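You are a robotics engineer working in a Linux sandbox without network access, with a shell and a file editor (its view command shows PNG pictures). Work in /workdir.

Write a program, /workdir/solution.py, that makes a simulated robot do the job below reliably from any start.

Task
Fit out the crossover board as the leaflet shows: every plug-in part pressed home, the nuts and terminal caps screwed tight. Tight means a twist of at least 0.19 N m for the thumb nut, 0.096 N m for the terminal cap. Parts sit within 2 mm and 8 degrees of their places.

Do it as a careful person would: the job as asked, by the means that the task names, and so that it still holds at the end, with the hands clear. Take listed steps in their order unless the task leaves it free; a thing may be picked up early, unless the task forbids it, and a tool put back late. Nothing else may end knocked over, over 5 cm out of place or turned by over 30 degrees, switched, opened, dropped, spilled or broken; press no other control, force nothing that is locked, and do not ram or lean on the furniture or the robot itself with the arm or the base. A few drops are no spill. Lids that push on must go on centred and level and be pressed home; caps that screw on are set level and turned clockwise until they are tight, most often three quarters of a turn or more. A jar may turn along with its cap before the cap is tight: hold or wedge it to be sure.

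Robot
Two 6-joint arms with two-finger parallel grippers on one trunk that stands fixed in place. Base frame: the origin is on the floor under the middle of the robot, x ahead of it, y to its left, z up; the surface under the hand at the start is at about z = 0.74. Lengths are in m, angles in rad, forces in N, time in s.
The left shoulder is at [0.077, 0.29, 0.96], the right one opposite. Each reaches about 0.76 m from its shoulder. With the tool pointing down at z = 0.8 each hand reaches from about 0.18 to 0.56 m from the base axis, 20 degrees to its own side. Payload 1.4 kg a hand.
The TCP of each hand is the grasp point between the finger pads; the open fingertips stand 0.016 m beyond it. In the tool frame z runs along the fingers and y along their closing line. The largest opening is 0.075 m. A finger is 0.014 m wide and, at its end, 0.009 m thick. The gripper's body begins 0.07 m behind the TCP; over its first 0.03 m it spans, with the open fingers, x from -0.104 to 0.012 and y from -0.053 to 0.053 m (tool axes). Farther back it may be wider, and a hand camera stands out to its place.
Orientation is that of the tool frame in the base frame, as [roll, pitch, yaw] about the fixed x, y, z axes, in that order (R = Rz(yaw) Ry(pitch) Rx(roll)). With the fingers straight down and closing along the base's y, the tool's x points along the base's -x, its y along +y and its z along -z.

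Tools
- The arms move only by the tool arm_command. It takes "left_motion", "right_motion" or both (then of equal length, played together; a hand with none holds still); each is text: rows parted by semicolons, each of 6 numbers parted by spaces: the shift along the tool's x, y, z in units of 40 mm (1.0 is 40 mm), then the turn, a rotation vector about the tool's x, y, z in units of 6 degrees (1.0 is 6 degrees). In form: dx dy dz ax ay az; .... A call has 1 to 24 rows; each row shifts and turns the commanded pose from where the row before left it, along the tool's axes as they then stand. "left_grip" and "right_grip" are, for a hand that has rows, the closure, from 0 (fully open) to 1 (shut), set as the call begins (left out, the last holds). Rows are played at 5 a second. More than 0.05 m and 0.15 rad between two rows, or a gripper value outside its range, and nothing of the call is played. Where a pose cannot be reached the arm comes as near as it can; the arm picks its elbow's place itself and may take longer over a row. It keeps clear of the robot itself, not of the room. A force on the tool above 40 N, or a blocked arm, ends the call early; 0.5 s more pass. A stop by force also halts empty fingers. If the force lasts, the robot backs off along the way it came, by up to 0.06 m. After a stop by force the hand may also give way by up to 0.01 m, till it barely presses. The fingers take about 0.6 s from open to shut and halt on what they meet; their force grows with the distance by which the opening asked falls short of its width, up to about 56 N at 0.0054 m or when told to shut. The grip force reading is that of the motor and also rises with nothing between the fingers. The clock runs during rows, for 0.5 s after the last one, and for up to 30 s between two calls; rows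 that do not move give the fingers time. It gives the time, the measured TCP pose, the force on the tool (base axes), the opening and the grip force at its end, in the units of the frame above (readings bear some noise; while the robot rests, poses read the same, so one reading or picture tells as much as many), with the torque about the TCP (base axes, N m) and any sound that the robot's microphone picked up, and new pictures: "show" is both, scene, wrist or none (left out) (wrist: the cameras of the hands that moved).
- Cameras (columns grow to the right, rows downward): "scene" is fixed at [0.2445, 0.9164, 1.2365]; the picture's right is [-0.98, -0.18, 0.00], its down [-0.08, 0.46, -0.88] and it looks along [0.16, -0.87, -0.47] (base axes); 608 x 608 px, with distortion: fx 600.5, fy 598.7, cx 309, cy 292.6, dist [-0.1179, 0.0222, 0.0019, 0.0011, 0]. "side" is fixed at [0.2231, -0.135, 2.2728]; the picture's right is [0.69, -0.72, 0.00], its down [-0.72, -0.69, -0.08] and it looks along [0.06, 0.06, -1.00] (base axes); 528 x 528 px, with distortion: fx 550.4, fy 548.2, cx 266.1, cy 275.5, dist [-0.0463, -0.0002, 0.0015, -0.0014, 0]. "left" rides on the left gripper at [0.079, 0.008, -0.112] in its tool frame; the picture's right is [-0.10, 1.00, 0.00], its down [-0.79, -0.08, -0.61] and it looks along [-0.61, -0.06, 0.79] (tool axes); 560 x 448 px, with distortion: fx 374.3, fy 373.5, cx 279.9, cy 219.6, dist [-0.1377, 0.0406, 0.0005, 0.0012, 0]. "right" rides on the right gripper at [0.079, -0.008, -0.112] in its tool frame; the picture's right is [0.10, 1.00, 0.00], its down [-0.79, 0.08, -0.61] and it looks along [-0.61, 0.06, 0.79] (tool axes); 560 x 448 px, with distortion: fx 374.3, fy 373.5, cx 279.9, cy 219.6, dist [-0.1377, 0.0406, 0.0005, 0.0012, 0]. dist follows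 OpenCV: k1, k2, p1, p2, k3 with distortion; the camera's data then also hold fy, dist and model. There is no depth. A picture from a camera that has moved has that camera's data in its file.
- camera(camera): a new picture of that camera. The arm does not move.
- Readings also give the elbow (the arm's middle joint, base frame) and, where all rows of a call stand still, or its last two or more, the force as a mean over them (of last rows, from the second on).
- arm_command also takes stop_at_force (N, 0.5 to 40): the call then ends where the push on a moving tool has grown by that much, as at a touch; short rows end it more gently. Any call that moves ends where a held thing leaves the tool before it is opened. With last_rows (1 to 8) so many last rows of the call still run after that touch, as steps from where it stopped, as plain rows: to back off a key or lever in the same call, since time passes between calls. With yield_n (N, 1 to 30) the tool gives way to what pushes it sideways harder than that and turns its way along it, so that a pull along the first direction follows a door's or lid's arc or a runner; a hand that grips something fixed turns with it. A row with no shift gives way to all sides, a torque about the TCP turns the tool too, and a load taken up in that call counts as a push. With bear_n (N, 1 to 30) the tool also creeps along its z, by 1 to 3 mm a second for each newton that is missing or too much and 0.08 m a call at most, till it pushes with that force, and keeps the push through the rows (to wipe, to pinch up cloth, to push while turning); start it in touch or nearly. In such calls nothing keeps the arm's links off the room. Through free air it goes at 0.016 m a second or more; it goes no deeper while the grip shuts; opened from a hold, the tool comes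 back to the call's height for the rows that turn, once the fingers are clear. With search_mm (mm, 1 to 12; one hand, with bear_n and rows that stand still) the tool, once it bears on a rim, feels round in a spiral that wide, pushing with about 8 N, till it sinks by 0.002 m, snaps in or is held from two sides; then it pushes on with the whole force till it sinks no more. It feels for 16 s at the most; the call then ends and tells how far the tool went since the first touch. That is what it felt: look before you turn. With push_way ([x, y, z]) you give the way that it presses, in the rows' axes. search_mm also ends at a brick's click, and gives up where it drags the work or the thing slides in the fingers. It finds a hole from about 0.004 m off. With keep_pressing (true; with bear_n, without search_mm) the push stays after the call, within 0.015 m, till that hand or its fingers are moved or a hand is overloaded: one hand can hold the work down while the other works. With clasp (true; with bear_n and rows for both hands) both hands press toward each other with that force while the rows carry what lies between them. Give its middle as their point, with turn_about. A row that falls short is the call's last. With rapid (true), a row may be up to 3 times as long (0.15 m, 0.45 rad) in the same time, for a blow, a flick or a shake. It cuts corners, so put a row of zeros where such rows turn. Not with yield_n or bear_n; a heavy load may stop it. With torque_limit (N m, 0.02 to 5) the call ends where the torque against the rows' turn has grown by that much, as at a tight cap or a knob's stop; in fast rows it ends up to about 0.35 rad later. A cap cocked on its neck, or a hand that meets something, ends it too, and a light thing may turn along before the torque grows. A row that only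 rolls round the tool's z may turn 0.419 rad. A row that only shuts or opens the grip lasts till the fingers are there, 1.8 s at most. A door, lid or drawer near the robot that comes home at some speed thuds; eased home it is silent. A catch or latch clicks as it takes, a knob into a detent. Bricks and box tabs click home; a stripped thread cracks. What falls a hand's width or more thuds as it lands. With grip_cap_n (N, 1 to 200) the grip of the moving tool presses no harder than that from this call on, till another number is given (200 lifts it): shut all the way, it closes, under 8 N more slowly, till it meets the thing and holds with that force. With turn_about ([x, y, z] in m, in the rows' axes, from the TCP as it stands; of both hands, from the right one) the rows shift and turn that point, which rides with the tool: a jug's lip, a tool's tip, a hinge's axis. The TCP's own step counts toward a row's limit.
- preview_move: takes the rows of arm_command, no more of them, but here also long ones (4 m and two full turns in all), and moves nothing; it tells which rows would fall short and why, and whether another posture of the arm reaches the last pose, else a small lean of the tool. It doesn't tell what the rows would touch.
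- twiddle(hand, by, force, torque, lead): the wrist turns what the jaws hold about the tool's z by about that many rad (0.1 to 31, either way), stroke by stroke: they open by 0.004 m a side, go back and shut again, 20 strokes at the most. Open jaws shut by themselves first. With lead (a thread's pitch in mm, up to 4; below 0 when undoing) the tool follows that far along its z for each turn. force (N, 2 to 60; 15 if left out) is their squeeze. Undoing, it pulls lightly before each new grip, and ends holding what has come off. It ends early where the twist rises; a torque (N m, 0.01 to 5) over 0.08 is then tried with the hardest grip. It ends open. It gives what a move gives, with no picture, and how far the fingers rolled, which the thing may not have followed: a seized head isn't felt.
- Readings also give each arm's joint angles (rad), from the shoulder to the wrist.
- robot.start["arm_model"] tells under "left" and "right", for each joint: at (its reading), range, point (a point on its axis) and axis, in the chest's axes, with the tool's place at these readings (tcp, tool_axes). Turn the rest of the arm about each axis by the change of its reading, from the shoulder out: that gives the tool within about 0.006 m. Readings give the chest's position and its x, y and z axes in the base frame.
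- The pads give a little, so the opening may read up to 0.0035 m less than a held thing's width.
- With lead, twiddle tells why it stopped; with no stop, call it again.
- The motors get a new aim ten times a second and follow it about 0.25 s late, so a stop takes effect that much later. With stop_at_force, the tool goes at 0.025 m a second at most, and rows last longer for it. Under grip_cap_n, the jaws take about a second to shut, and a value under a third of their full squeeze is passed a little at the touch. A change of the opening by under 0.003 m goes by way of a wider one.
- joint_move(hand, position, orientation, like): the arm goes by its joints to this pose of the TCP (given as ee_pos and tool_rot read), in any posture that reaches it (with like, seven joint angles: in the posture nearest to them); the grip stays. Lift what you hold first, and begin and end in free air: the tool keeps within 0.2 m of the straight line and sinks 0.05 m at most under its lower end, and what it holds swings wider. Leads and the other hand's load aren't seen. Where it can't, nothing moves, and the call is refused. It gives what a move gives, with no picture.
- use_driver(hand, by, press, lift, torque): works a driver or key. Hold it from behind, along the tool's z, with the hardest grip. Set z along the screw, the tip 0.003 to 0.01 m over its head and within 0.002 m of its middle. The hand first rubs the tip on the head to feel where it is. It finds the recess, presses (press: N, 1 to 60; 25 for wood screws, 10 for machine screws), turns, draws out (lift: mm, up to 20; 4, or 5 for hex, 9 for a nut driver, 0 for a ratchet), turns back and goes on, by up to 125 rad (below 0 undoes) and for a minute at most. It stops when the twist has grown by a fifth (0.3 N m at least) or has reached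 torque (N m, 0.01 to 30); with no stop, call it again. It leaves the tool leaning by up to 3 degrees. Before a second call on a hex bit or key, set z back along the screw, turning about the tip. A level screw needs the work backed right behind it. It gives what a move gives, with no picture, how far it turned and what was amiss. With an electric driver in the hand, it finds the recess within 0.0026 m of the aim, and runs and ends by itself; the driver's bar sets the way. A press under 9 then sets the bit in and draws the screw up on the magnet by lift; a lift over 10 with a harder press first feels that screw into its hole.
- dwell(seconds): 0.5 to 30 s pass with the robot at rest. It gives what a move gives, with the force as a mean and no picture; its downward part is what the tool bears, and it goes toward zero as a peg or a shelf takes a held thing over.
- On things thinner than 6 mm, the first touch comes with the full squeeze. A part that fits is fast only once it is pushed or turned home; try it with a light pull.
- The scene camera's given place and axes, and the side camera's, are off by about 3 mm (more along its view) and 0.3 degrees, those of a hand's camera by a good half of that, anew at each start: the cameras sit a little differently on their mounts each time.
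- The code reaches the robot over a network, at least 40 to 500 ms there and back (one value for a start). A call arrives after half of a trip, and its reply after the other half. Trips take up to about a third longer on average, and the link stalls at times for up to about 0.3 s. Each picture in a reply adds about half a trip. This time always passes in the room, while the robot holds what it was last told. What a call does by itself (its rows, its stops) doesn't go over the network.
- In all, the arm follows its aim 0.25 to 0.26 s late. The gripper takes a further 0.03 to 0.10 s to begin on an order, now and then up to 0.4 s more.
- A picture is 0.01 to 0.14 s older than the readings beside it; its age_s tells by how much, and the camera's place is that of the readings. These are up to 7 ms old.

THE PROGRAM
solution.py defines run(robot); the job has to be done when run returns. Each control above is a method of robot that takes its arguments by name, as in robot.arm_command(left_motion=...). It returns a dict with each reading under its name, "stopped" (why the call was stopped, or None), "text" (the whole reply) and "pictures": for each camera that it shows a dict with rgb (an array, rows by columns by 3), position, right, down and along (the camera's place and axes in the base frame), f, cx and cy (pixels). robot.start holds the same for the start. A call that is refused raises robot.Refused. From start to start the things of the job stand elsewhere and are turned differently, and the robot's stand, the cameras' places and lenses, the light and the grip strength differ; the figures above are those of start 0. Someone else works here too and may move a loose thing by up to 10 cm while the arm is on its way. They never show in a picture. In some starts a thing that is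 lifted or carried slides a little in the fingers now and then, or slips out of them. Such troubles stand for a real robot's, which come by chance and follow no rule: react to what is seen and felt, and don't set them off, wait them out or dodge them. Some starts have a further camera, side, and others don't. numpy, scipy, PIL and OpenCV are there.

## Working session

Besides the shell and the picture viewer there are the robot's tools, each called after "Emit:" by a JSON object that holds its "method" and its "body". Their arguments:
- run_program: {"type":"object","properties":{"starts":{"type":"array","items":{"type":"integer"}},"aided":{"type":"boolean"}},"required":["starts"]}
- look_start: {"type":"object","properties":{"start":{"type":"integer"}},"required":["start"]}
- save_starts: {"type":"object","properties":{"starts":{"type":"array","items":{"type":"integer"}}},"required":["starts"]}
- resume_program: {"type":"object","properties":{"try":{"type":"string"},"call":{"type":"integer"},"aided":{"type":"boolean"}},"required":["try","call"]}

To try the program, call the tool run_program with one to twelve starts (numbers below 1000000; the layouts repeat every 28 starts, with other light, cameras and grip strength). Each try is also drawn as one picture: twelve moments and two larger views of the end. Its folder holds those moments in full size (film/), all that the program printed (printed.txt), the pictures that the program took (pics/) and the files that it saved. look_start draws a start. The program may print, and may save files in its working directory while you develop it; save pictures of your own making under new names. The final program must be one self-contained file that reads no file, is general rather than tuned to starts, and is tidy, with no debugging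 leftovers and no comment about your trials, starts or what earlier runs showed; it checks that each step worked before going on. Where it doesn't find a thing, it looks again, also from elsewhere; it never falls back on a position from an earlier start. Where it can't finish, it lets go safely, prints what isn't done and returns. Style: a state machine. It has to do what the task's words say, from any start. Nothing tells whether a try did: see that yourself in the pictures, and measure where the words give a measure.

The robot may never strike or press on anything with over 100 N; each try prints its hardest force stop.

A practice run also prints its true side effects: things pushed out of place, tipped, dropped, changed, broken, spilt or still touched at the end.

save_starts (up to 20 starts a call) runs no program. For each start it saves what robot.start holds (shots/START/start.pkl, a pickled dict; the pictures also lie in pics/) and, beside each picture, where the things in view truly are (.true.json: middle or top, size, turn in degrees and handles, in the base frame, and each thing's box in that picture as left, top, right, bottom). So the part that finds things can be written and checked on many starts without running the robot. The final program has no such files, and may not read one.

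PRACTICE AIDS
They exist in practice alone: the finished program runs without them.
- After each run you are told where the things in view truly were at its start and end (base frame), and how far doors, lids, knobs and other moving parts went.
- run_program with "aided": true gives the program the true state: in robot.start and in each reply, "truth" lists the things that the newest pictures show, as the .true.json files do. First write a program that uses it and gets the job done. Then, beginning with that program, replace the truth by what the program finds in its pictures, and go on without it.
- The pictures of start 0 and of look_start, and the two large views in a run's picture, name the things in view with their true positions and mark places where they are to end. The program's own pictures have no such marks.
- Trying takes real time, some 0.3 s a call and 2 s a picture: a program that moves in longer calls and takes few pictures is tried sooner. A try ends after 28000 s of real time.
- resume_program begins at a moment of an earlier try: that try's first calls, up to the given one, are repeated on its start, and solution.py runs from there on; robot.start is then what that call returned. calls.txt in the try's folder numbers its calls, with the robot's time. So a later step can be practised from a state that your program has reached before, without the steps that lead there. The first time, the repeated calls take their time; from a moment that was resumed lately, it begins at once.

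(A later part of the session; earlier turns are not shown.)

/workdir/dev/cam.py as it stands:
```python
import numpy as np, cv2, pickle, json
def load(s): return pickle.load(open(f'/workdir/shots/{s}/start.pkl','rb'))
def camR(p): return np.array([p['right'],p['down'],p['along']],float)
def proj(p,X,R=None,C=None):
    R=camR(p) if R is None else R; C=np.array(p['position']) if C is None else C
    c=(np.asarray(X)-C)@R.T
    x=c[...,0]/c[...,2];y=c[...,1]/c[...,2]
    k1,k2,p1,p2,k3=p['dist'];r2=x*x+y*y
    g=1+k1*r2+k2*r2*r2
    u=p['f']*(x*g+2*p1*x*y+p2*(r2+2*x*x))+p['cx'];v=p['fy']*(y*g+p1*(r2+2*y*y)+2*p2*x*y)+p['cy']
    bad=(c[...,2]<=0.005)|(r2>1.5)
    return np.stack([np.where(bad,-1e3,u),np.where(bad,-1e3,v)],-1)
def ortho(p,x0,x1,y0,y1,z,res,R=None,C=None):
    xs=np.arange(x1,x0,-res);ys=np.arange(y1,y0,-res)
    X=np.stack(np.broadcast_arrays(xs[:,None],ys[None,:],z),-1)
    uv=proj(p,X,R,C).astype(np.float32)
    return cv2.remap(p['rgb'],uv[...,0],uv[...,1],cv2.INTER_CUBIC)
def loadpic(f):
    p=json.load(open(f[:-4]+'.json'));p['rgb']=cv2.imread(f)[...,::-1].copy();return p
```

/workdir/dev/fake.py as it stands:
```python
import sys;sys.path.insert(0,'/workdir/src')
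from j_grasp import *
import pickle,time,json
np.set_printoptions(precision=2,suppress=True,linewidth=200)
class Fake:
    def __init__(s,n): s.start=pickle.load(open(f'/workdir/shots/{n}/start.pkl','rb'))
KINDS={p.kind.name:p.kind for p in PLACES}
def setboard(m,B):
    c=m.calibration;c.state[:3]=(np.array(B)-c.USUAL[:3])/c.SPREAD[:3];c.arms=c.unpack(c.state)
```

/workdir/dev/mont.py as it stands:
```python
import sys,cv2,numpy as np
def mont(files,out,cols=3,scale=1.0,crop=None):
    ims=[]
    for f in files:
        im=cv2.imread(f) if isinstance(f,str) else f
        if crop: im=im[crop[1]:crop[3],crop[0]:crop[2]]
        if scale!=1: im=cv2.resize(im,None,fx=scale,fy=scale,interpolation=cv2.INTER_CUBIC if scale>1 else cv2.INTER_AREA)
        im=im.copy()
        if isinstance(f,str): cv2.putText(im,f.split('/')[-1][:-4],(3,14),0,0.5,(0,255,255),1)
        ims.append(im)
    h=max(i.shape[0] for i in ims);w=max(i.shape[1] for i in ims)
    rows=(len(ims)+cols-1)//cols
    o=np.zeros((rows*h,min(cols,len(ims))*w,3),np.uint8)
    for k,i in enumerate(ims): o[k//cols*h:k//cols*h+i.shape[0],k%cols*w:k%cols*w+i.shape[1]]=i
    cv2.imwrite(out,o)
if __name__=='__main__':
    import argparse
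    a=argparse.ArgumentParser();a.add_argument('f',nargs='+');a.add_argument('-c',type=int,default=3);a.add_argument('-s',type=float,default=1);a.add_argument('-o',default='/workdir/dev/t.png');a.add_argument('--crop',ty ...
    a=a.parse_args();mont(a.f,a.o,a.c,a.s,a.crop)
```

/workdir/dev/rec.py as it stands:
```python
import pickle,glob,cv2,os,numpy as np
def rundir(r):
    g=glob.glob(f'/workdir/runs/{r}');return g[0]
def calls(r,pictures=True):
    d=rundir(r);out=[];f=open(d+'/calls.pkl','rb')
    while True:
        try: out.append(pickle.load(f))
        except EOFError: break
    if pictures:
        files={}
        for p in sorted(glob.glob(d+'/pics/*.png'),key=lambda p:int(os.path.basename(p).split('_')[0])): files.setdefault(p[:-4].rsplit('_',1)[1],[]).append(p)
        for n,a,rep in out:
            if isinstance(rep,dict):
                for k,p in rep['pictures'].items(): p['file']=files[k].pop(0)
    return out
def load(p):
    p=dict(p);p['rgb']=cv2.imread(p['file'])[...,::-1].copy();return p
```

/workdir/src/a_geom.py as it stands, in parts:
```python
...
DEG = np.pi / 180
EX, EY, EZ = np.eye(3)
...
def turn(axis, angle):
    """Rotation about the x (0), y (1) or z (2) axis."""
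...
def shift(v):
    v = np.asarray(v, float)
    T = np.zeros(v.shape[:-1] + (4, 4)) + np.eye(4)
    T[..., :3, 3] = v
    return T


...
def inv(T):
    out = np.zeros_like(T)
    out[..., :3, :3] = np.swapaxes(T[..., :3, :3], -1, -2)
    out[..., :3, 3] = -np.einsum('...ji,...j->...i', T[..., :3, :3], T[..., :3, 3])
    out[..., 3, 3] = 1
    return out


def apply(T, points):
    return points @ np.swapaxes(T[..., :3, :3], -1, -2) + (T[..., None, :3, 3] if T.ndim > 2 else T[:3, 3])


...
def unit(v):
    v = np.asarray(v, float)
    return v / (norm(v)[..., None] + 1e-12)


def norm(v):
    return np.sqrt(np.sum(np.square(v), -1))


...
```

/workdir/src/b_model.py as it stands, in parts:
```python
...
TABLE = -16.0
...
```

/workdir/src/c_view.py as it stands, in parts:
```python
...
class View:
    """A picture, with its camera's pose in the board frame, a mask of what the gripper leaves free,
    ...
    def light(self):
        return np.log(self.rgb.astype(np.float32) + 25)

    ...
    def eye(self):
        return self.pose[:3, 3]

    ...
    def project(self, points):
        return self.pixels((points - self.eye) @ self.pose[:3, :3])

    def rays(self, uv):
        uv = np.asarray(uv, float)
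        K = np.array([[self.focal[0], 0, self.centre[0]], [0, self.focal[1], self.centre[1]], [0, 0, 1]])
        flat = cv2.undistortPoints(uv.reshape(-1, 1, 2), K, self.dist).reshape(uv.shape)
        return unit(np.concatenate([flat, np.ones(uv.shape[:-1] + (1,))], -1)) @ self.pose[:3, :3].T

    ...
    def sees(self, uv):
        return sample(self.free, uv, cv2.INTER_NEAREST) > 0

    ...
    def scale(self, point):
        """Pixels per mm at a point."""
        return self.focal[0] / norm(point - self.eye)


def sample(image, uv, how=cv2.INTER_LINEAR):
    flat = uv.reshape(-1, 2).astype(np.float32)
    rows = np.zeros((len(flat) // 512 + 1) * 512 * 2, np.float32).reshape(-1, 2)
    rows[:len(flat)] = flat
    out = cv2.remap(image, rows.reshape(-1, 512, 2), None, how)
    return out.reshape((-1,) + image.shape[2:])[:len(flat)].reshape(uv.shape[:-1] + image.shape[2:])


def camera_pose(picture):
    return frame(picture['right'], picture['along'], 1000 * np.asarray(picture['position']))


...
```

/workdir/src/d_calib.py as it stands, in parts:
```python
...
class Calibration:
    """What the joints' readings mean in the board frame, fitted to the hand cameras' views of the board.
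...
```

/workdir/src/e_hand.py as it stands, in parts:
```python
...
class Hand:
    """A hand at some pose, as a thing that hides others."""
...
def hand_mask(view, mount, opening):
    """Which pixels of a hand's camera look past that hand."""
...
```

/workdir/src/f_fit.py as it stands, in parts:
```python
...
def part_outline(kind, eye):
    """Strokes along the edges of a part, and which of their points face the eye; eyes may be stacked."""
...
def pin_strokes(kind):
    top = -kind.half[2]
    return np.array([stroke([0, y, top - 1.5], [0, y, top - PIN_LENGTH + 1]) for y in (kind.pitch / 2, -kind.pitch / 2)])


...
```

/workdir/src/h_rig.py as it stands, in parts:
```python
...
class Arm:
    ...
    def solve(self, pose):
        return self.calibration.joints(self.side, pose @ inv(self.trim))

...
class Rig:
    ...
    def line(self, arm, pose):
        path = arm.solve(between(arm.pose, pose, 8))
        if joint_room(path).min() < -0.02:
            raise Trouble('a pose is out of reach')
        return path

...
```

```bash
cd /workdir; cat runs/007_start0/log.txt | cut -c1-170; echo; cat runs/007_start2/log.txt | cut -c1-170; grep -v learn runs/007_start7/log.txt | cut -c1-170 | head -20
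```

```text
seats [array([-1.12, -0.49, -1.85, -0.  , -0.  ,  0.  ]), array([ 1.14,  0.39,  3.86, -0.  ,  0.  ,  0.  ])]
lock left 1 [394.04 -30.63 754.83   0.01] 0.8425419230000001
  learn 2 left 4.1 True [2.23 0.07 2.05] [ 0.46 -0.2  -0.06]
  learn 3 left 1.3 True [-0.05  0.38 -0.89] [-0.16  0.02  0.05]
  learn 4 left 1.3 True [-0.06 -0.93  0.61] [ 0.07  0.09 -0.05]
  learn 5 left 0.8 True [-0.14 -0.02  0.71] [-0.07 -0.04  0.04]
  learn 6 left 0.8 True [-1.07  0.51  0.24] [ 0.   -0.13 -0.06]
lock right 7 [388.23 -33.69 756.76  -0.01] 2.604890202
  learn 8 right 2.5 True [-1.96  0.1   1.58] [-0.08 -0.18 -0.4 ]
  learn 9 right 1.6 True [ 0.23 -0.92  0.43] [ 0.06  0.11 -0.01]
  learn 10 right 1.1 True [-1.26  0.14  0.41] [ 0.1  -0.04 -0.09]
  learn 11 right 0.9 True [-0.95 -0.83 -0.1 ] [ 0.02  0.02 -0.07]
  learn 12 right 0.7 True [-0.01  0.22  0.12] [-0.   -0.07 -0.09]
  learn 13 left 2.0 False [-0. -0.  0.] [0. 0. 0.]
film capacitor [-85.84 504.76 -10.34] 13 32.7 [ 4.64 -3.14  3.91 -1.74  1.14  0.5 ] 3.7
  learn 14 left 2.0 False [-0. -0.  0.] [0. 0. 0.]
film capacitor [-85.84 504.76 -10.34] 14 35.2 [ 2.31 -0.09  5.61 -0.53 -1.25 -1.33] 3.7
  learn 15 left 2.0 False [-0. -0.  0.] [0. 0. 0.]
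power resistor [ 90.75 463.17 -12.34] 15 37.5 [ 3.86  2.95 -4.27  3.95  1.32  5.08] 3.8
  learn 16 left 2.1 False [-0. -0.  0.] [0. 0. 0.]
power resistor [ 90.75 463.17 -12.34] 16 40.6 [ 2.3  -2.18  7.46  2.45 -0.02 -2.52] 3.9
no viewpoint tweeter fuse [102.92 377.33 -13.34]
  learn 17 left 2.1 False [-0.  0.  0.] [0. 0. 0.]
tweeter fuse [102.92 377.33 -13.34] 17 42.6 [ 2.44  3.42 -2.13  7.08 -2.41  3.46] 4.0
  learn 18 left 1.9 False [ 0.  0. -0.] [0. 0. 0.]
box capacitor [ 11.01 370.07 -12.34] 18 44.3 [ 1.64 -4.58  8.33 -7.71  3.15 -2.76] 4.1
  learn 19 left 1.8 False [0. 0. 0.] [0. 0. 0.]
box capacitor [ 11.01 370.07 -12.34] 19 47.2 [-0.82  1.41 -7.27 11.01 -6.65 -2.32] 4.2
  learn 20 left 1.7 False [-0.  0.  0.] [0. 0. 0.]
cement resistor [-105.82  283.47  -12.34] 20 48.9 [-4.58 -9.37  5.68 -2.24  1.39 -1.92] 4.3
  learn 21 left 1.9 True [-1.39 -1.42 -0.47] [ 0.3  -0.25 -0.17]
cement resistor [-105.82  283.47  -12.34] 21 51.4 [ 1.71 -3.25 -0.9  -1.57 -3.22 -3.98] 4.4
  learn 22 left 1.1 False [0. 0. 0.] [0. 0. 0.]
link plug [181.62 253.39 -12.34] 22 54.8 [ 0.89 -0.51 -5.04 -0.24  3.3   3.8 ] 4.4
no viewpoint link plug [181.62 253.39 -12.34]
  learn 23 left 1.0 False [-0.  0.  0.] [0. 0. 0.]
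can capacitor [-92.67 199.64  -7.34] 23 57.1 [-1.48 -7.41  4.42 -2.19 -1.06 -6.25] 4.5
  learn 24 left 0.9 True [ 0.81 -1.18  0.11] [0.2  0.13 0.15]
can capacitor [-92.67 199.64  -7.34] 24 59.8 [  0.79  -4.77   7.2  -12.75  -4.89   4.62] 4.7
  learn 25 left 0.7 True [0.18 0.   0.1 ] [0.02 0.09 0.03]
load plug [-36.33 175.41   5.66] 25 61.4 [-2.02 -1.42 -4.43  3.25 -3.94  1.63] 4.8
  learn 26 left 0.6 True [ 0.84 -0.31  0.18] [0.02 0.1  0.18]
load plug [-36.33 175.41   5.66] 26 64.3 [-0.54  4.32 -3.45  3.35 -2.32  2.07] 4.9
no viewpoint film capacitor [178.1  145.33 -10.34]
no viewpoint film capacitor [178.1  145.33 -10.34]
  learn 27 left 0.7 True [0.02 0.82 0.46] [-0.08  0.03 -0.09]
small coil [-114.59   47.33   -9.34] 27 66.2 [ 3.45  1.56 -4.45  3.27 -1.83  1.5 ] 5.2
  learn 28 left 0.7 True [ 0.09  0.32 -0.16] [-0.12 -0.08  0.04]
small coil [-114.59   47.33   -9.34] 28 69.0 [-1.43  0.29  4.63 -6.07 -3.31  1.53] 5.3
  learn 30 left 0.7 True [0.36 0.51 0.36] [-0.01  0.26 -0.07]
cement resistor [166.45  46.17 -12.34] 30 75.7 [  1.09 -64.59 -38.42 114.67   6.78 -18.32] 5.5
  learn 31 left 0.6 True [-0.1   0.13  0.2 ] [ 0.04  0.04 -0.04]
cement resistor [166.45  46.17 -12.34] 31 79.2 [-0.39 -6.13 -6.83 -4.76 -1.29  5.9 ] 5.6
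  learn 32 right 0.9 False [-0.  0.  0.] [0. 0. 0.]
thumb nut [  71.63 -187.15  -12.34] 32 82.1 [ 2.22 -1.52 -0.15  8.5   4.67  0.72] 5.7
  learn 33 right 0.9 False [0. 0. 0.] [0. 0. 0.]
thumb nut [  71.63 -187.15  -12.34] 33 85.4 [  1.52   0.84   4.94 -11.31  -3.83   2.83] 5.8
  learn 34 right 1.1 False [-0. -0.  0.] [0. 0. 0.]
thumb nut [ -54.69 -237.88  -12.34] 34 87.1 [-2.2   1.29  0.33  5.52 -1.92 -6.25] 5.9
  learn 35 right 1.0 False [-0. -0. -0.] [0. 0. 0.]
thumb nut [ -54.69 -237.88  -12.34] 35 89.6 [-0.23  0.92 -1.78  0.65 -2.72 -5.32] 6.0
  learn 36 right 1.3 False [ 0. -0.  0.] [0. 0. 0.]
medium coil [ 214.4  -242.21   -7.34] 36 91.9 [ 2.38  2.75  1.72 -5.94 -1.53  6.83] 6.1
no viewpoint medium coil [ 214.4  -242.21   -7.34]
  learn 37 right 1.5 False [0. 0. 0.] [0. 0. 0.]
thumb nut [ 139.53 -399.24  -12.34] 37 94.3 [ 3.36  3.89  5.65 -9.98 -1.87  0.52] 6.2
  learn 38 right 1.5 False [0. 0. 0.] [0. 0. 0.]
thumb nut [ 139.53 -399.24  -12.34] 38 97.2 [-1.5   3.12 -7.87  8.44 -4.29  1.16] 6.2
  learn 39 right 1.5 False [0. 0. 0.] [0. 0. 0.]
large coil [ -64.34 -483.04   -5.34] 39 99.1 [-0.08  5.79 -2.72 -0.71 -1.9  -4.75] 6.3
  learn 40 right 1.5 False [-0. -0.  0.] [0. 0. 0.]
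large coil [ -64.34 -483.04   -5.34] 40 101.5 [ 1.38 -5.61 -0.96  0.28  2.84  6.01] 6.4

seats [array([-0.87,  0.15,  1.26,  0.  , -0.  ,  0.  ]), array([ 0.79, -1.23, -4.32,  0.  ,  0.  ,  0.  ])]
lock left 1 [514.04 -23.42 755.86   0.01] 0.844648665
  learn 2 left 4.5 True [-1.4   1.03 -1.1 ] [-0.29  0.15  0.03]
  learn 3 left 1.3 True [ 0.73 -0.75 -0.84] [-0.01  0.    0.06]
  learn 4 left 1.2 True [ 0.43 -0.4   0.18] [-0.02  0.11 -0.03]
  learn 5 left 0.9 True [ 0.37  0.09 -0.09] [-0.03  0.06  0.03]
  learn 6 left 0.9 True [ 0.48 -1.09 -1.2 ] [0.09 0.04 0.09]
Traceback (most recent call last):
  File "solution.py", line 1621, in run
    m.lock_on(arm); log('lock', arm.side, robot.count, (m.calibration.USUAL + m.calibration.state * m.calibration.SPREAD)[:4], time.process_time() - t0)
    ~~~~~~~~~^^^^^
  File "solution.py", line 1551, in lock_on
    raise Trouble('the board is not to be found')
<run_path>.Trouble: the board is not to be found

seats [array([-1.82,  0.73,  2.7 ,  0.  , -0.  , -0.  ]), array([0.96, 1.04, 2.4 , 0.  , 0.  , 0.  ])]
lock left 1 [489.59  15.55 755.04  -0.01] 0.7582652589999999
lock right 7 [494.02  25.95 755.53   0.01] 2.343187996
load plug [  9.43 485.23  -6.45] 13 36.4 [ 14.47  -3.74 -11.16  11.85  10.67  12.65] 3.4
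load plug [  9.43 485.23  -6.45] 14 39.1 [-9.46  1.18 -4.57  1.3  -0.56 -2.01] 3.4
link plug [-97.19 427.36  -9.45] 15 40.8 [ -4.07 -13.33  21.03 -15.33   0.49   2.35] 3.5
link plug [-97.19 427.36  -9.45] 16 43.6 [-4.33 -1.86  0.89  7.54 -0.29  3.77] 3.6
film capacitor [176.39 386.46  -7.45] 18 50.2 [ -6.38   0.87 -15.66  13.22   1.04  -4.49] 3.7
film capacitor [176.39 386.46  -7.45] 19 52.1 [ 1.21 -5.09  9.33 -5.84  1.39 -0.3 ] 3.8
power resistor [218.52 304.01  -9.45] 20 54.5 [ 0.64 -0.66 -1.23 -5.78  4.34  1.21] 3.9
power resistor [218.52 304.01  -9.45] 21 56.5 [ 0.83 -2.38  3.94 -0.41 -0.78  3.95] 4.0
box capacitor [ 15.46 299.16  -9.45] 22 58.6 [-1.68 -1.72 -8.17 11.2   3.43 -0.71] 4.1
box capacitor [ 15.46 299.16  -9.45] 23 61.8 [-1.09  0.19 -0.66 -9.7  -5.21 -1.52] 4.1
no viewpoint film capacitor [115.96 252.09  -7.45]
no viewpoint film capacitor [115.96 252.09  -7.45]
tweeter fuse [-100.15  242.38  -10.45] 24 63.8 [ -2.4   -4.4   18.66 -14.83   1.25   2.31] 4.3
tweeter fuse [-100.15  242.38  -10.45] 25 66.4 [-2.57  6.97 -7.42  9.95  1.74 -6.39] 4.4
cement resistor [ -6.39 219.39  -9.45] 26 70.8 [-2.66 -2.18 -7.67  4.8  -4.91 -2.38] 4.5
cement resistor [ -6.39 219.39  -9.45] 27 73.6 [ 0.51  1.54 -4.79  3.98  1.22  1.83] 4.6
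can capacitor [-84.82 179.21  -4.45] 28 75.1 [-2.17  3.01 -8.14 10.91  1.6  -4.42] 4.6
```

```bash
cd /workdir; ls runs/007_start2/pics | grep png | tr '\n' ' '; python dev/mont.py runs/007_start2/pics/00{1,7,8,9}_*.png runs/007_start2/pics/010_*.png runs/007_start0/pics/030_left.png -c 3 -s 0.8
```

```text
000_left.png 000_right.png 000_scene.png 000_side.png 001_left.png 002_left.png 004_left.png 005_left.png 006_left.png 008_left.png 009_right.png 010_right.png 012_right.png 013_right.png [ WARN:0@0.035] global loadsave.cpp:275 findDecoder imread_('runs/007_start2/pics/007_*.png'): can't open/read file: check file path/integrity
Traceback (most recent call last):
  File "/workdir/dev/mont.py", line 19, in <module>
    a=a.parse_args();mont(a.f,a.o,a.c,a.s,a.crop)
                     ~~~~^^^^^^^^^^^^^^^^^^^^^^^^
  File "/workdir/dev/mont.py", line 7, in mont
    if scale!=1: im=cv2.resize(im,None,fx=scale,fy=scale,interpolation=cv2.INTER_CUBIC if scale>1 else cv2.INTER_AREA)
                    ~~~~~~~~~~^^^^^^^^^^^^^^^^^^^^^^^^^^^^^^^^^^^^^^^^^^^^^^^^^^^^^^^^^^^^^^^^^^^^^^^^^^^^^^^^^^^^^^^^
cv2.error: OpenCV(4.12.0) /io/opencv/modules/imgproc/src/resize.cpp:4208: error: (-215:Assertion failed) !ssize.empty() in function 'resize'
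```

View /workdir/dev/t.png

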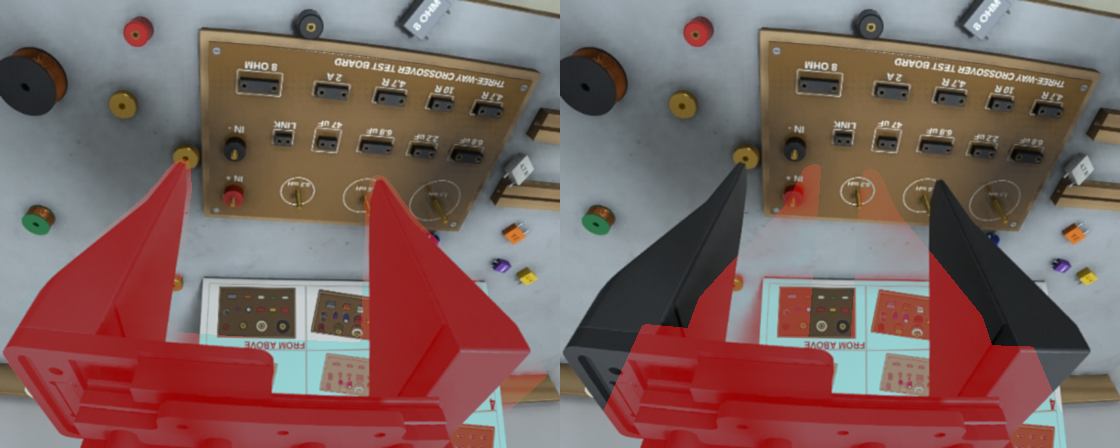

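```bash
cd /workdir; python dev/mont.py runs/007_start2/pics/001_left.png runs/007_start2/pics/0{09,10,12,13}_right.png runs/007_start0/pics/$(ls runs/007_start0/pics | grep png | sed -n 33p) -c 3 -s 0.8; cat runs/007_start2/calls.txt | cut -c1-150
```

```text
1 3.4 s arm_command
2 6.6 s arm_command
3 8.3 s arm_command
4 10.1 s arm_command
5 11.7 s arm_command
6 13.4 s arm_command
7 16.5 s arm_command
8 18.1 s arm_command
9 19.5 s arm_command
10 20.9 s arm_command
```

View /workdir/dev/t.png

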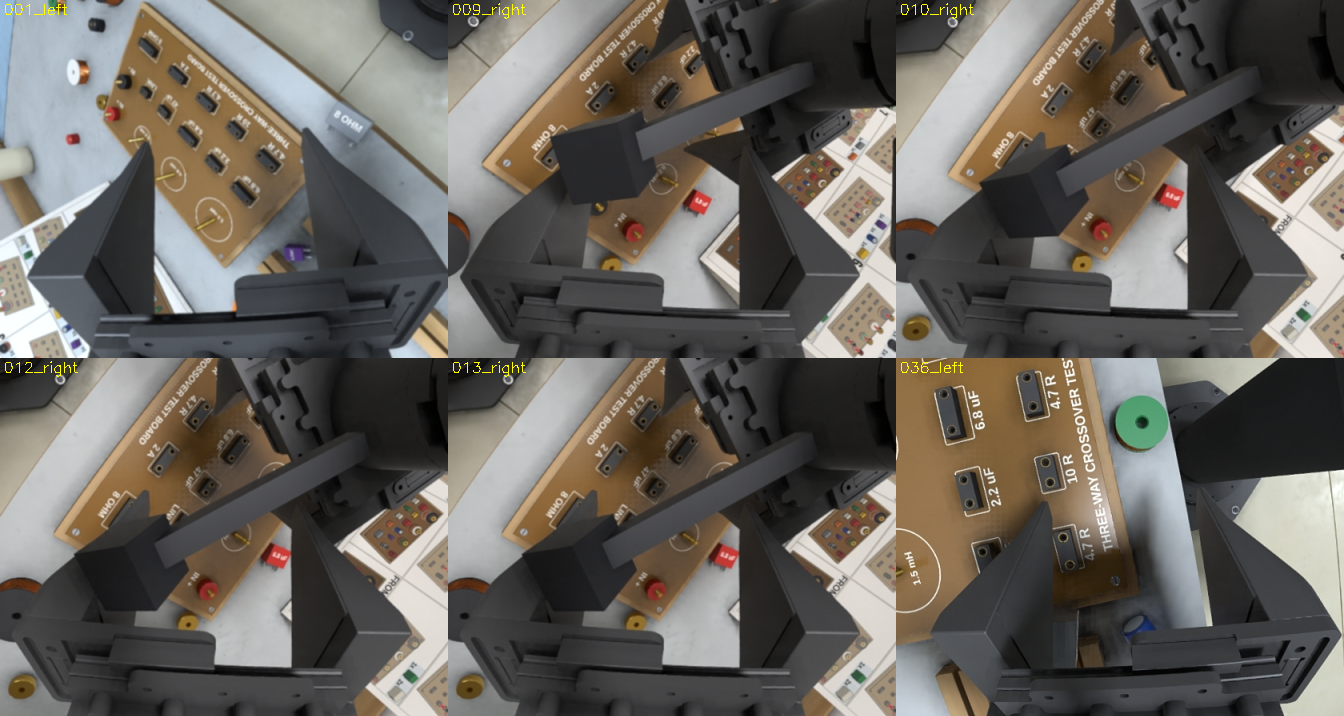

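```bash
cd /workdir; cat dev/sheet.py | head -30; cat dev/t9.py | head -40; echo ----; cat dev/t10.py | head -40; python dev/mont.py shots/{1,2,3,4,5,6,7,8,9,10,11,12}/pics/000_scene.png -c 4 -s 0.6
```

```text
import pickle, numpy as np, cv2, sys
def load(s): return pickle.load(open(f'/workdir/shots/{s}/start.pkl','rb'))
if __name__=='__main__':
    for name,rng in (('a',range(0,9)),('b',range(9,18)),('c',range(18,27))):
        ims=[]
        for s in rng:
            d=load(s); im=d['pictures']['scene']['rgb']
            im=cv2.resize(im,(600,600)); im=im.copy()
            cv2.putText(im,f"{s} {im.shape}",(5,25),0,0.8,(255,255,0),2)
            ims.append(im)
        sh=np.vstack([np.hstack(ims[i*3:i*3+3]) for i in range(3)])
        cv2.imwrite(f'/workdir/dev/sheet_{name}.png',sh[...,::-1])
    for s in range(40):
        d=load(s)
        print(s,{c:(p['rgb'].shape[:2],round(p['f'])) for c,p in d['pictures'].items()},np.round(d['pictures']['scene']['position'],2),d['left_ee_pos'],d['right_ee_pos'],d['chest position'])
import sys;sys.path.insert(0,'../src')
from d_calib import *
from cam import load
from mont import mont
np.set_printoptions(precision=0,suppress=True,linewidth=200)
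def V(s,c): p=load(s)['pictures'][c];return View(p,camera_pose(p))
def tri(*obs):
    A=np.zeros((3,3));b=np.zeros(3)
    for s,c,u,v in obs:
        w=V(s,c);d=w.rays(np.array([u,v],float));P=np.eye(3)-np.outer(d,d);A+=P;b+=P@w.eye
    return np.linalg.solve(A,b)
print('ped FR',tri((0,'scene',456,166),(1,'scene',183,381),(0,'side',334,419),(2,'side',463,326)))
print('ped FL',tri((0,'scene',479,430),(2,'scene',484,381),(0,'side',78,192),(1,'side',58,367)))
print('leaflet0',tri((0,'scene',123,371),(0,'side',261,114)),tri((0,'scene',229,256),(0,'side',363,220)),tri((0,'scene',149,122),(0,'side',426,161)))
print('leaflet1',tri((1,'scene',359,332),(1,'side',272,226)),tri((1,'scene',492,385),(1,'side',431,247)),tri((1,'scene',571,218),(1,'side',464,137)),tri((1,'scene',421,198),(1,'side',282,114)))
print('leaflet2',tri((2,'scene',108,367),(2,'side',138,208)),tri((2,'scene',209,264),(2,'side',280,190)),tri((2,'scene',137,152),(2,'side',275,89)))
from cam import ortho
ims=[]
for s in range(28):
    st=load(s);im=ortho(st['pictures']['side'],0.15,1.05,-0.75,0.75,0.74,0.004)[...,::-1].copy();cv2.putText(im,str(s),(2,14),0,0.5,(255,0,255),1);ims.append(im)
    print(s,np.array(st['left_ee_pos'])*1e3,np.array(st['left_tool_rot'])/DEG,np.array(st['right_ee_pos'])*1e3,np.array(st['right_tool_rot'])/DEG,st['pictures']['scene']['position']*1e3) if s<12 else 0
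mont(ims,'t.png',5)
----
import sys;sys.path.insert(0,'../src')
from f_fit import *
from cam import load
from mont import mont
import time
np.set_printoptions(precision=2,suppress=True,linewidth=200)
out=[];t=time.time()
for s in range(40):
    st=load(s)
    for h in SIDES:
        v=View(st['pictures'][h],shift([5,6,7]));seat,sup,info=fit_seat(v,h,st[h+'_grip_width']*1e3);out.append(np.r_[untwist(inv(MOUNT[h])@seat)*[1,1,1,57,57,57],sup])
out=np.array(out);print(out[:4],out.std(0),np.sort(out[:,6])[:8],(time.time()-t)/80)
ims=[]
for op in (75,20):
    m=hand_mask(v,seat,op);im=v.rgb[...,::-1].copy();im[m==0,2]=150;ims.append(im)
mont(ims,'t.png',2)
```

View /workdir/dev/t.png

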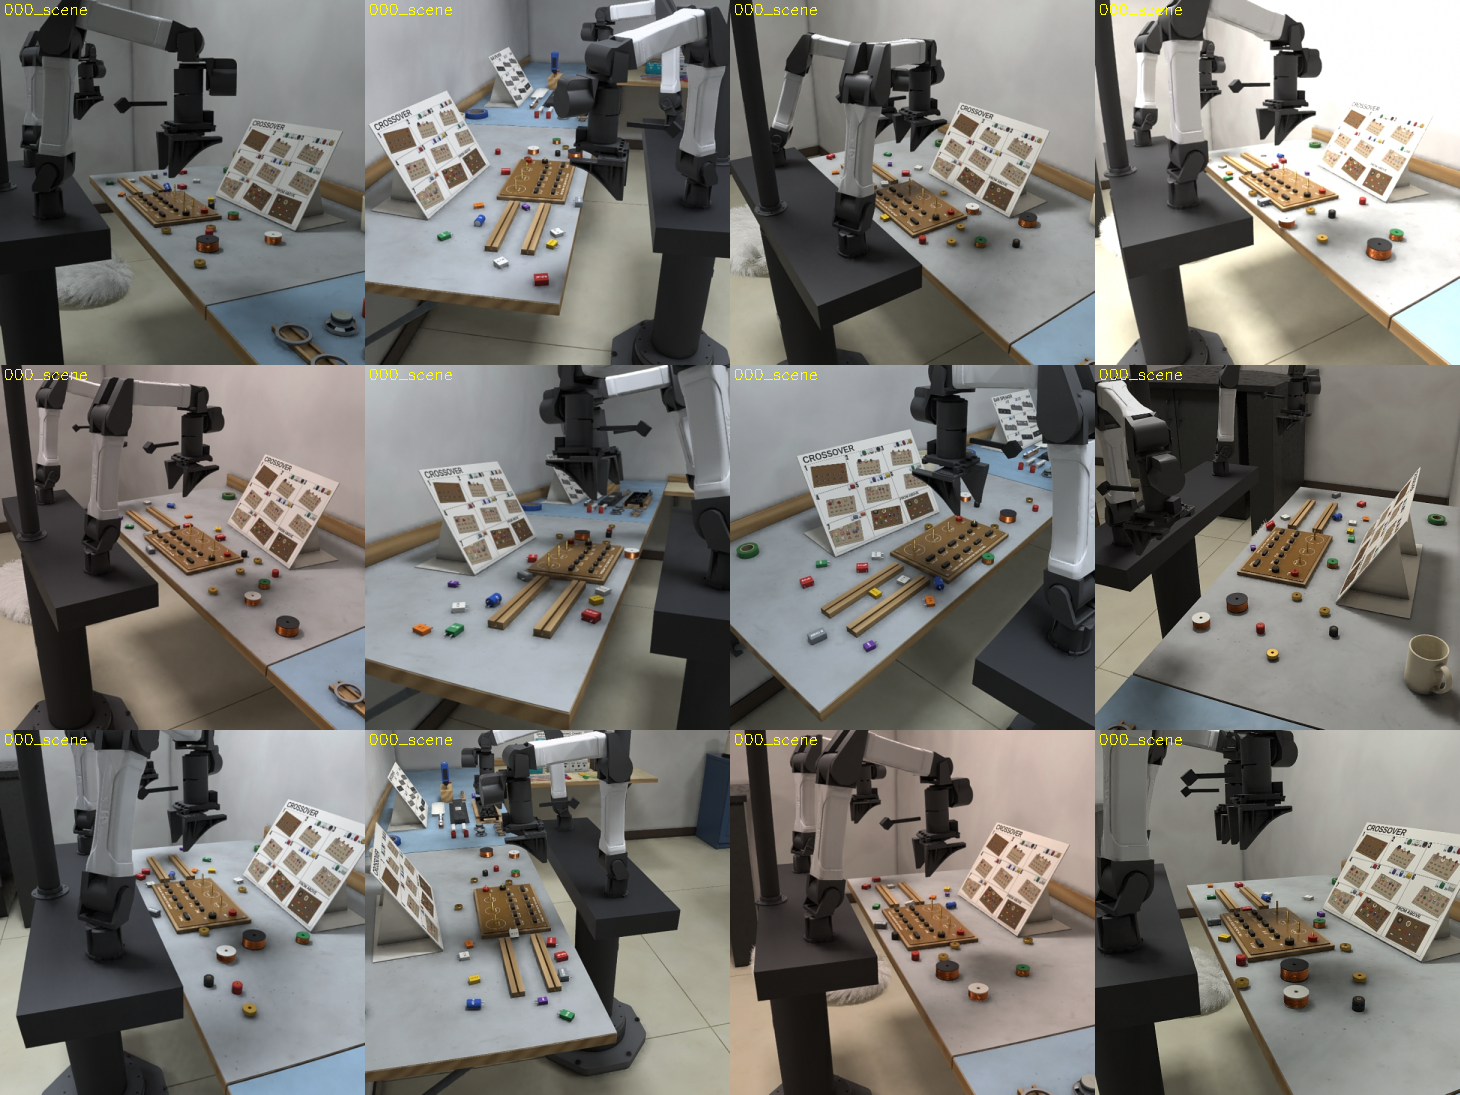

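```bash
cd /workdir/dev; python t9.py 2>/dev/null | head -5; cat > t12.py <<'E'
import sys;sys.path.insert(0,'../src')
from d_calib import *
from cam import load
from mont import mont
def V(s,c): p=load(s)['pictures'][c];return View(p,camera_pose(p))
def tri(*obs):
    A=np.zeros((3,3));b=np.zeros(3)
    for s,c,u,v in obs:
        w=V(s,c);d=w.rays(np.array([u,v],float));P=np.eye(3)-np.outer(d,d);A+=P;b+=P@w.eye
    return np.linalg.solve(A,b)
ims=[]
for s,(BL,BR,TR) in {1:(tri((1,'scene',359,332),(1,'side',272,226)),tri((1,'scene',492,385),(1,'side',431,247)),tri((1,'scene',571,218),(1,'side',464,137))),0:(tri((0,'scene',123,371),(0,'side',261,114)),tri((0,'scene',229,256),(0,'side',363,220)),tri((0,'scene',149,122),(0,'side',426,161)))}.items():
    u=unit(BR-BL);v=unit(TR-BR);print(norm(BR-BL),norm(TR-BR),u@v,np.arcsin(v[2])/DEG)
    a,b=np.meshgrid(np.arange(-240,240,0.7),np.arange(330,-30,-0.7))
    P=(BL+BR)/2+a[...,None]*u+b[...,None]*v
    w=V(s,'scene');im=sample(w.rgb,w.project(P),cv2.INTER_CUBIC)[...,::-1].copy()
    for x in range(-200,201,50): cv2.putText(im,str(x),(int((x+240)/0.7)-8,505),0,0.4,(0,255,255));cv2.line(im,(int((x+240)/0.7),480),(int((x+240)/0.7),490),(0,255,255))
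    for y in range(0,301,50): cv2.putText(im,str(y),(0,int((330-y)/0.7)),0,0.4,(0,255,255));cv2.line(im,(25,int((330-y)/0.7)),(35,int((330-y)/0.7)),(0,255,255))
    ims.append(im)
mont(ims,'t.png',2)
E
python t12.py
```

```text
ped FR [ 160. -434.  859.]
ped FL [149. 448. 858.]
leaflet0 [636. 282. 740.] [ 610. -140.  733.] [ 755. -151.  999.]
leaflet1 [655. 106. 726.] [ 686. -316.  744.] [ 834. -301. 1003.] [ 799.  119. 1000.]
leaflet2 [750. 291. 753.] [ 690. -122.  777.] [ 844. -149. 1007.]
424.1050914014328 299.4777820524947 0.018967057261786713 60.11481088038471
423.036392117334 302.1531306654415 -0.006549613485484903 61.37290683266843
```

View /workdir/dev/t.png

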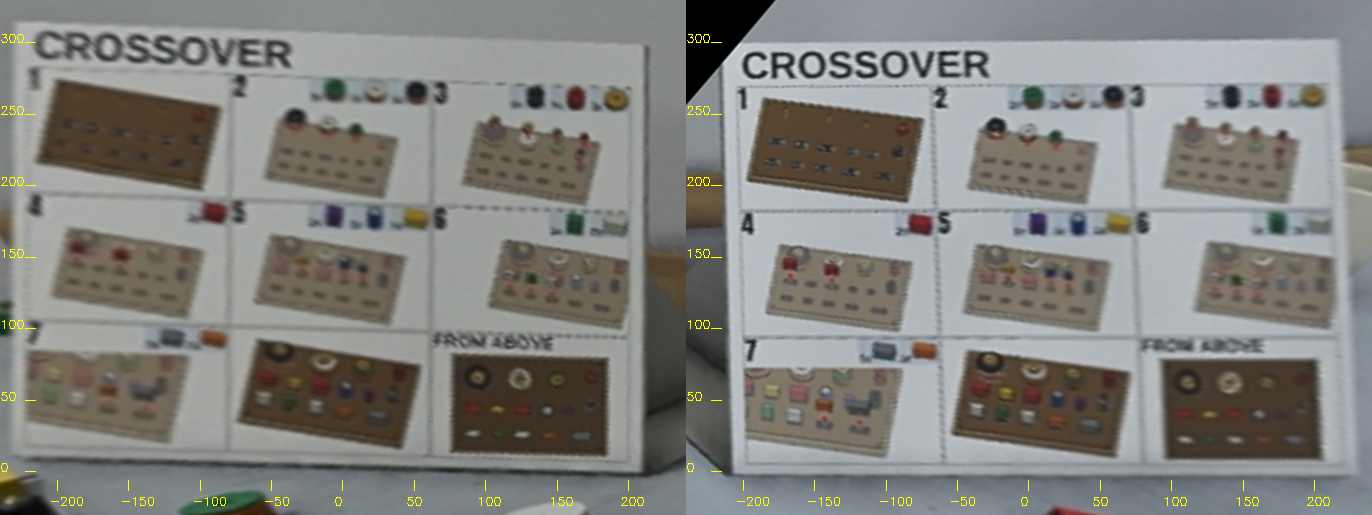

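```bash
cd /workdir; cat >> src/c_view.py <<'E'


# ------------------------------------------------------- finding the leaflet
# Leaflet frame: origin in the middle of its lower edge, y along that edge, z up the sheet, x into it.

LEAFLET_SLANT = 29.5 * DEG
LEAFLET_PANELS = [(140, 225, 55, 30, 2), (3, 212, 43, 23, 1), (-135, 212, 43, 23, 1),
                  (139, 127, 46, 25, 1), (0, 127, 46, 25, 1), (-160, 128, 45, 26, 1),
                  (153, 42, 52, 28, 1), (-2, 45, 56, 31, 2), (-142, 43, 54, 34, 2)]


def leaflet_probes():
    """Pairs of points on a picture of the leaflet and on the white paper beside it, with their weights."""
    pairs, weights = [], []
    for y, z, half_y, half_z, weight in LEAFLET_PANELS:
        for a, b in ((1, 0), (-1, 0), (0.5, 1), (-0.5, -1), (0.5, -1)):
            edge, out = np.array([0, y + a * half_y, z + b * half_z]), np.array([0, int(a), b])
            if abs(edge[1]) < 195:
                pairs.append([edge - 14 * out, edge + 9 * out])
                weights.append(weight)
    return np.array(pairs), np.array(weights)


def search_leaflet(views, low, high):
    """The pose of the leaflet, which stands on the table between the corners low and high."""
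    pairs, weights = leaflet_probes()
    blurred = [cv2.GaussianBlur(view.light[..., 2], (0, 0), 4 * view.scale(np.array([250, 0, 100]))) for view in views]
    low, high = np.array([*low, -28 * DEG]), np.array([*high, 28 * DEG])
    for step in np.outer([12, 4], [1, 1, 0.33 * DEG]):
        places = np.stack(np.meshgrid(*map(np.arange, low, high, step)), -1).reshape(-1, 3)
        poses = shift(places * [1, 1, 0] + TABLE * EZ) @ turn(2, places[:, 2]) @ turn(1, LEAFLET_SLANT)
        points, scores = apply(poses, pairs.reshape(-1, 3)).astype(np.float32), 0
        for view, image in zip(views, blurred):
            uv = view.project(points).reshape(len(poses), -1, 2, 2)
            values = sample(image, uv)
            scores += (np.clip(values[..., 1] - values[..., 0], -0.3, 0.25) - 0.04) * view.sees(uv).all(-1) @ weights
        low, high = (places[np.argmax(scores)] + sign * 1.4 * step for sign in (-1, 1))
    return poses[np.argmax(scores)]
E
cd dev; cat > t13.py <<'E'
from fake import *
from mont import mont
ims=[]
for s in range(28):
    st=Fake(s).start;p=st['pictures']['scene'];v=View(p,inv(shift([425,20,756]))@camera_pose(p));t=time.time()
    L=search_leaflet([v],(50,-340),(380,340));print(s,L[:3,3],round(np.arctan2(L[0,1],L[1,1])/DEG),round(time.time()-t,2))
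    im=v.rgb[...,::-1].copy();uv=v.project(apply(L,np.array([[0,210,0],[0,-210,0],[0,-210,297],[0,210,297.]])))
    cv2.polylines(im,[uv.round().astype(np.int32)],True,(255,0,255),2);ims.append(cv2.resize(im,(220,220),interpolation=cv2.INTER_AREA))
mont(ims,'t.png',7)
E
python t13.py | tr '\n' ';'
```

```text
0 [201.2  31.2 -16. ] 5 0.9;1 [ 253.2 -112.8  -16. ] -3 0.56;2 [321.2  11.2 -16. ] 7 0.54;3 [185.2 -68.8 -16. ] -2 0.64;4 [301.2 -96.8 -16. ] 5 0.58;5 [ 257.2 -144.8  -16. ] 6 0.54;6 [ 217.2 -152.8  -16. ] 2 0.56;7 [277.2  35.2 -16. ] 7 0.72;8 [221.2 -16.8 -16. ] -1 0.54;9 [165.2  11.2 -16. ] 1 0.56;10 [157.2  55.2 -16. ] -5 0.56;11 [193.2  -0.8 -16. ] -1 0.67;12 [ 229.2 -104.8  -16. ] -5 0.56;13 [193.2 -72.8 -16. ] -2 0.51;14 [169.2  19.2 -16. ] 3 0.54;15 [229.2  87.2 -16. ] 8 0.71;16 [265.2  51.2 -16. ] -1 0.53;17 [273.2 -48.8 -16. ] -6 0.48;18 [305.2 -80.8 -16. ] -2 0.45;19 [221.2  -0.8 -16. ] 2 0.44;20 [293.2  83.2 -16. ] -7 0.48;21 [225.2 -88.8 -16. ] 2 0.54;22 [ 193.2 -200.8  -16. ] -1 0.5;23 [ 81.2   3.2 -16. ] 8 0.5;24 [229.2 -36.8 -16. ] -5 0.52;25 [205.2  71.2 -16. ] -2 0.5;26 [169.2  67.2 -16. ] -15 0.47;27 [233.2 -36.8 -16. ] 5 0.42;
```

View /workdir/dev/t.png

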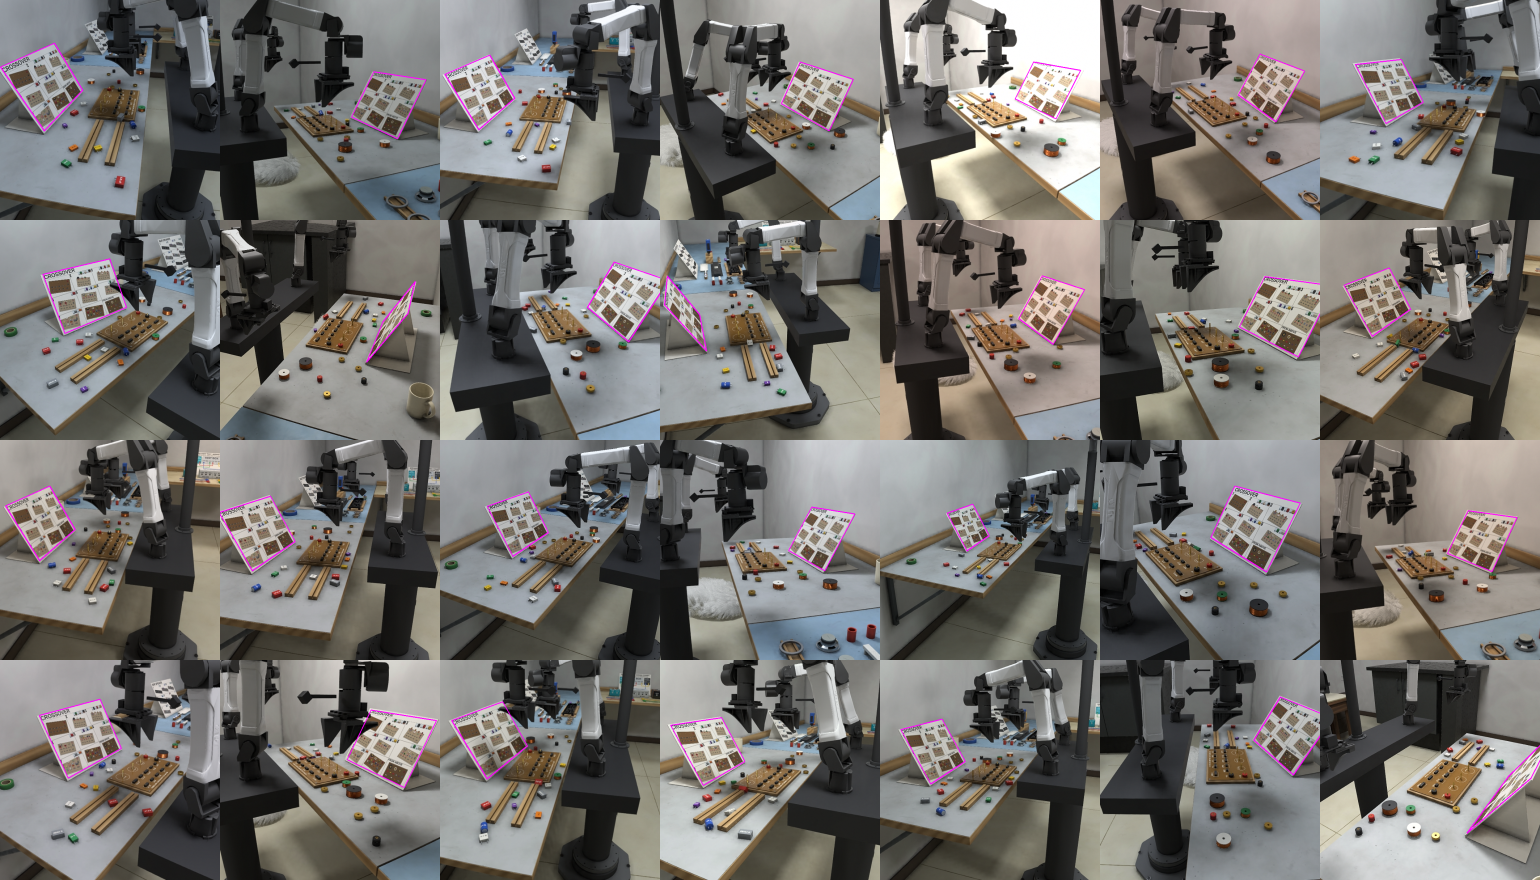

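```bash
cd /workdir/dev; cat > vdata.py <<'E'
from fake import *
from rec import calls,load
from mont import mont
import io
class U(pickle.Unpickler):
    def find_class(s,m,n):
        return globals()[n] if m.startswith('<run') else super().find_class(m,n)
def views_of(run):
    C=calls(run);out,cd=U(open(f'/workdir/runs/{run}/views.pkl','rb')).load();cal=Calibration();cal.__dict__.update(cd);res=[]
    for n,side,name,c,t,pose,q,s in out:
        v=View(load(C[n][2]['pictures'][side]),pose);mount=cal.arms[side]['mount'];v.free=hand_mask(v,mount,75);v.hands=[Hand(pose@inv(mount),75)]
        if res and res[-1][2] is t or res and np.allclose(res[-1][1],c): res[-1][3].append(v)
        else: res.append([KINDS[name],c,t,[v]])
    return res,cal
def crop(v,c,kind=None,pose=None,half=42,z=3):
    s=v.scale(c);uv=v.project(c);n=200;k=n/(2*half*s)
    M=np.array([[k,0,n/2-k*uv[0]],[0,k,n/2-k*uv[1]]]);im=cv2.warpAffine(v.rgb,M,(n,n),flags=cv2.INTER_CUBIC)[...,::-1].copy()
    if pose is not None:
        st,seen=part_outline(kind,apply(inv(pose),v.eye));st=list(st[seen.all(1)])+(list(pin_strokes(kind)) if kind.pitch else [])
        for l in st:
            for p in v.project(apply(pose,l))[[0,3,5]]*k+M[:,2]: cv2.circle(im,tuple(p.round().astype(int)),0,(255,0,255),-1)
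    return im
E
cat > t14.py <<'E'
from vdata import *
ims=[]
for run in ('007_start0','007_start7'):
    res,cal=views_of(run)
    for kind,c,t,views in res:
        ims+=[crop(v,c) for v in views]
mont(ims,'t.png',8)
E
python t14.py
```

```text
(no output)
```

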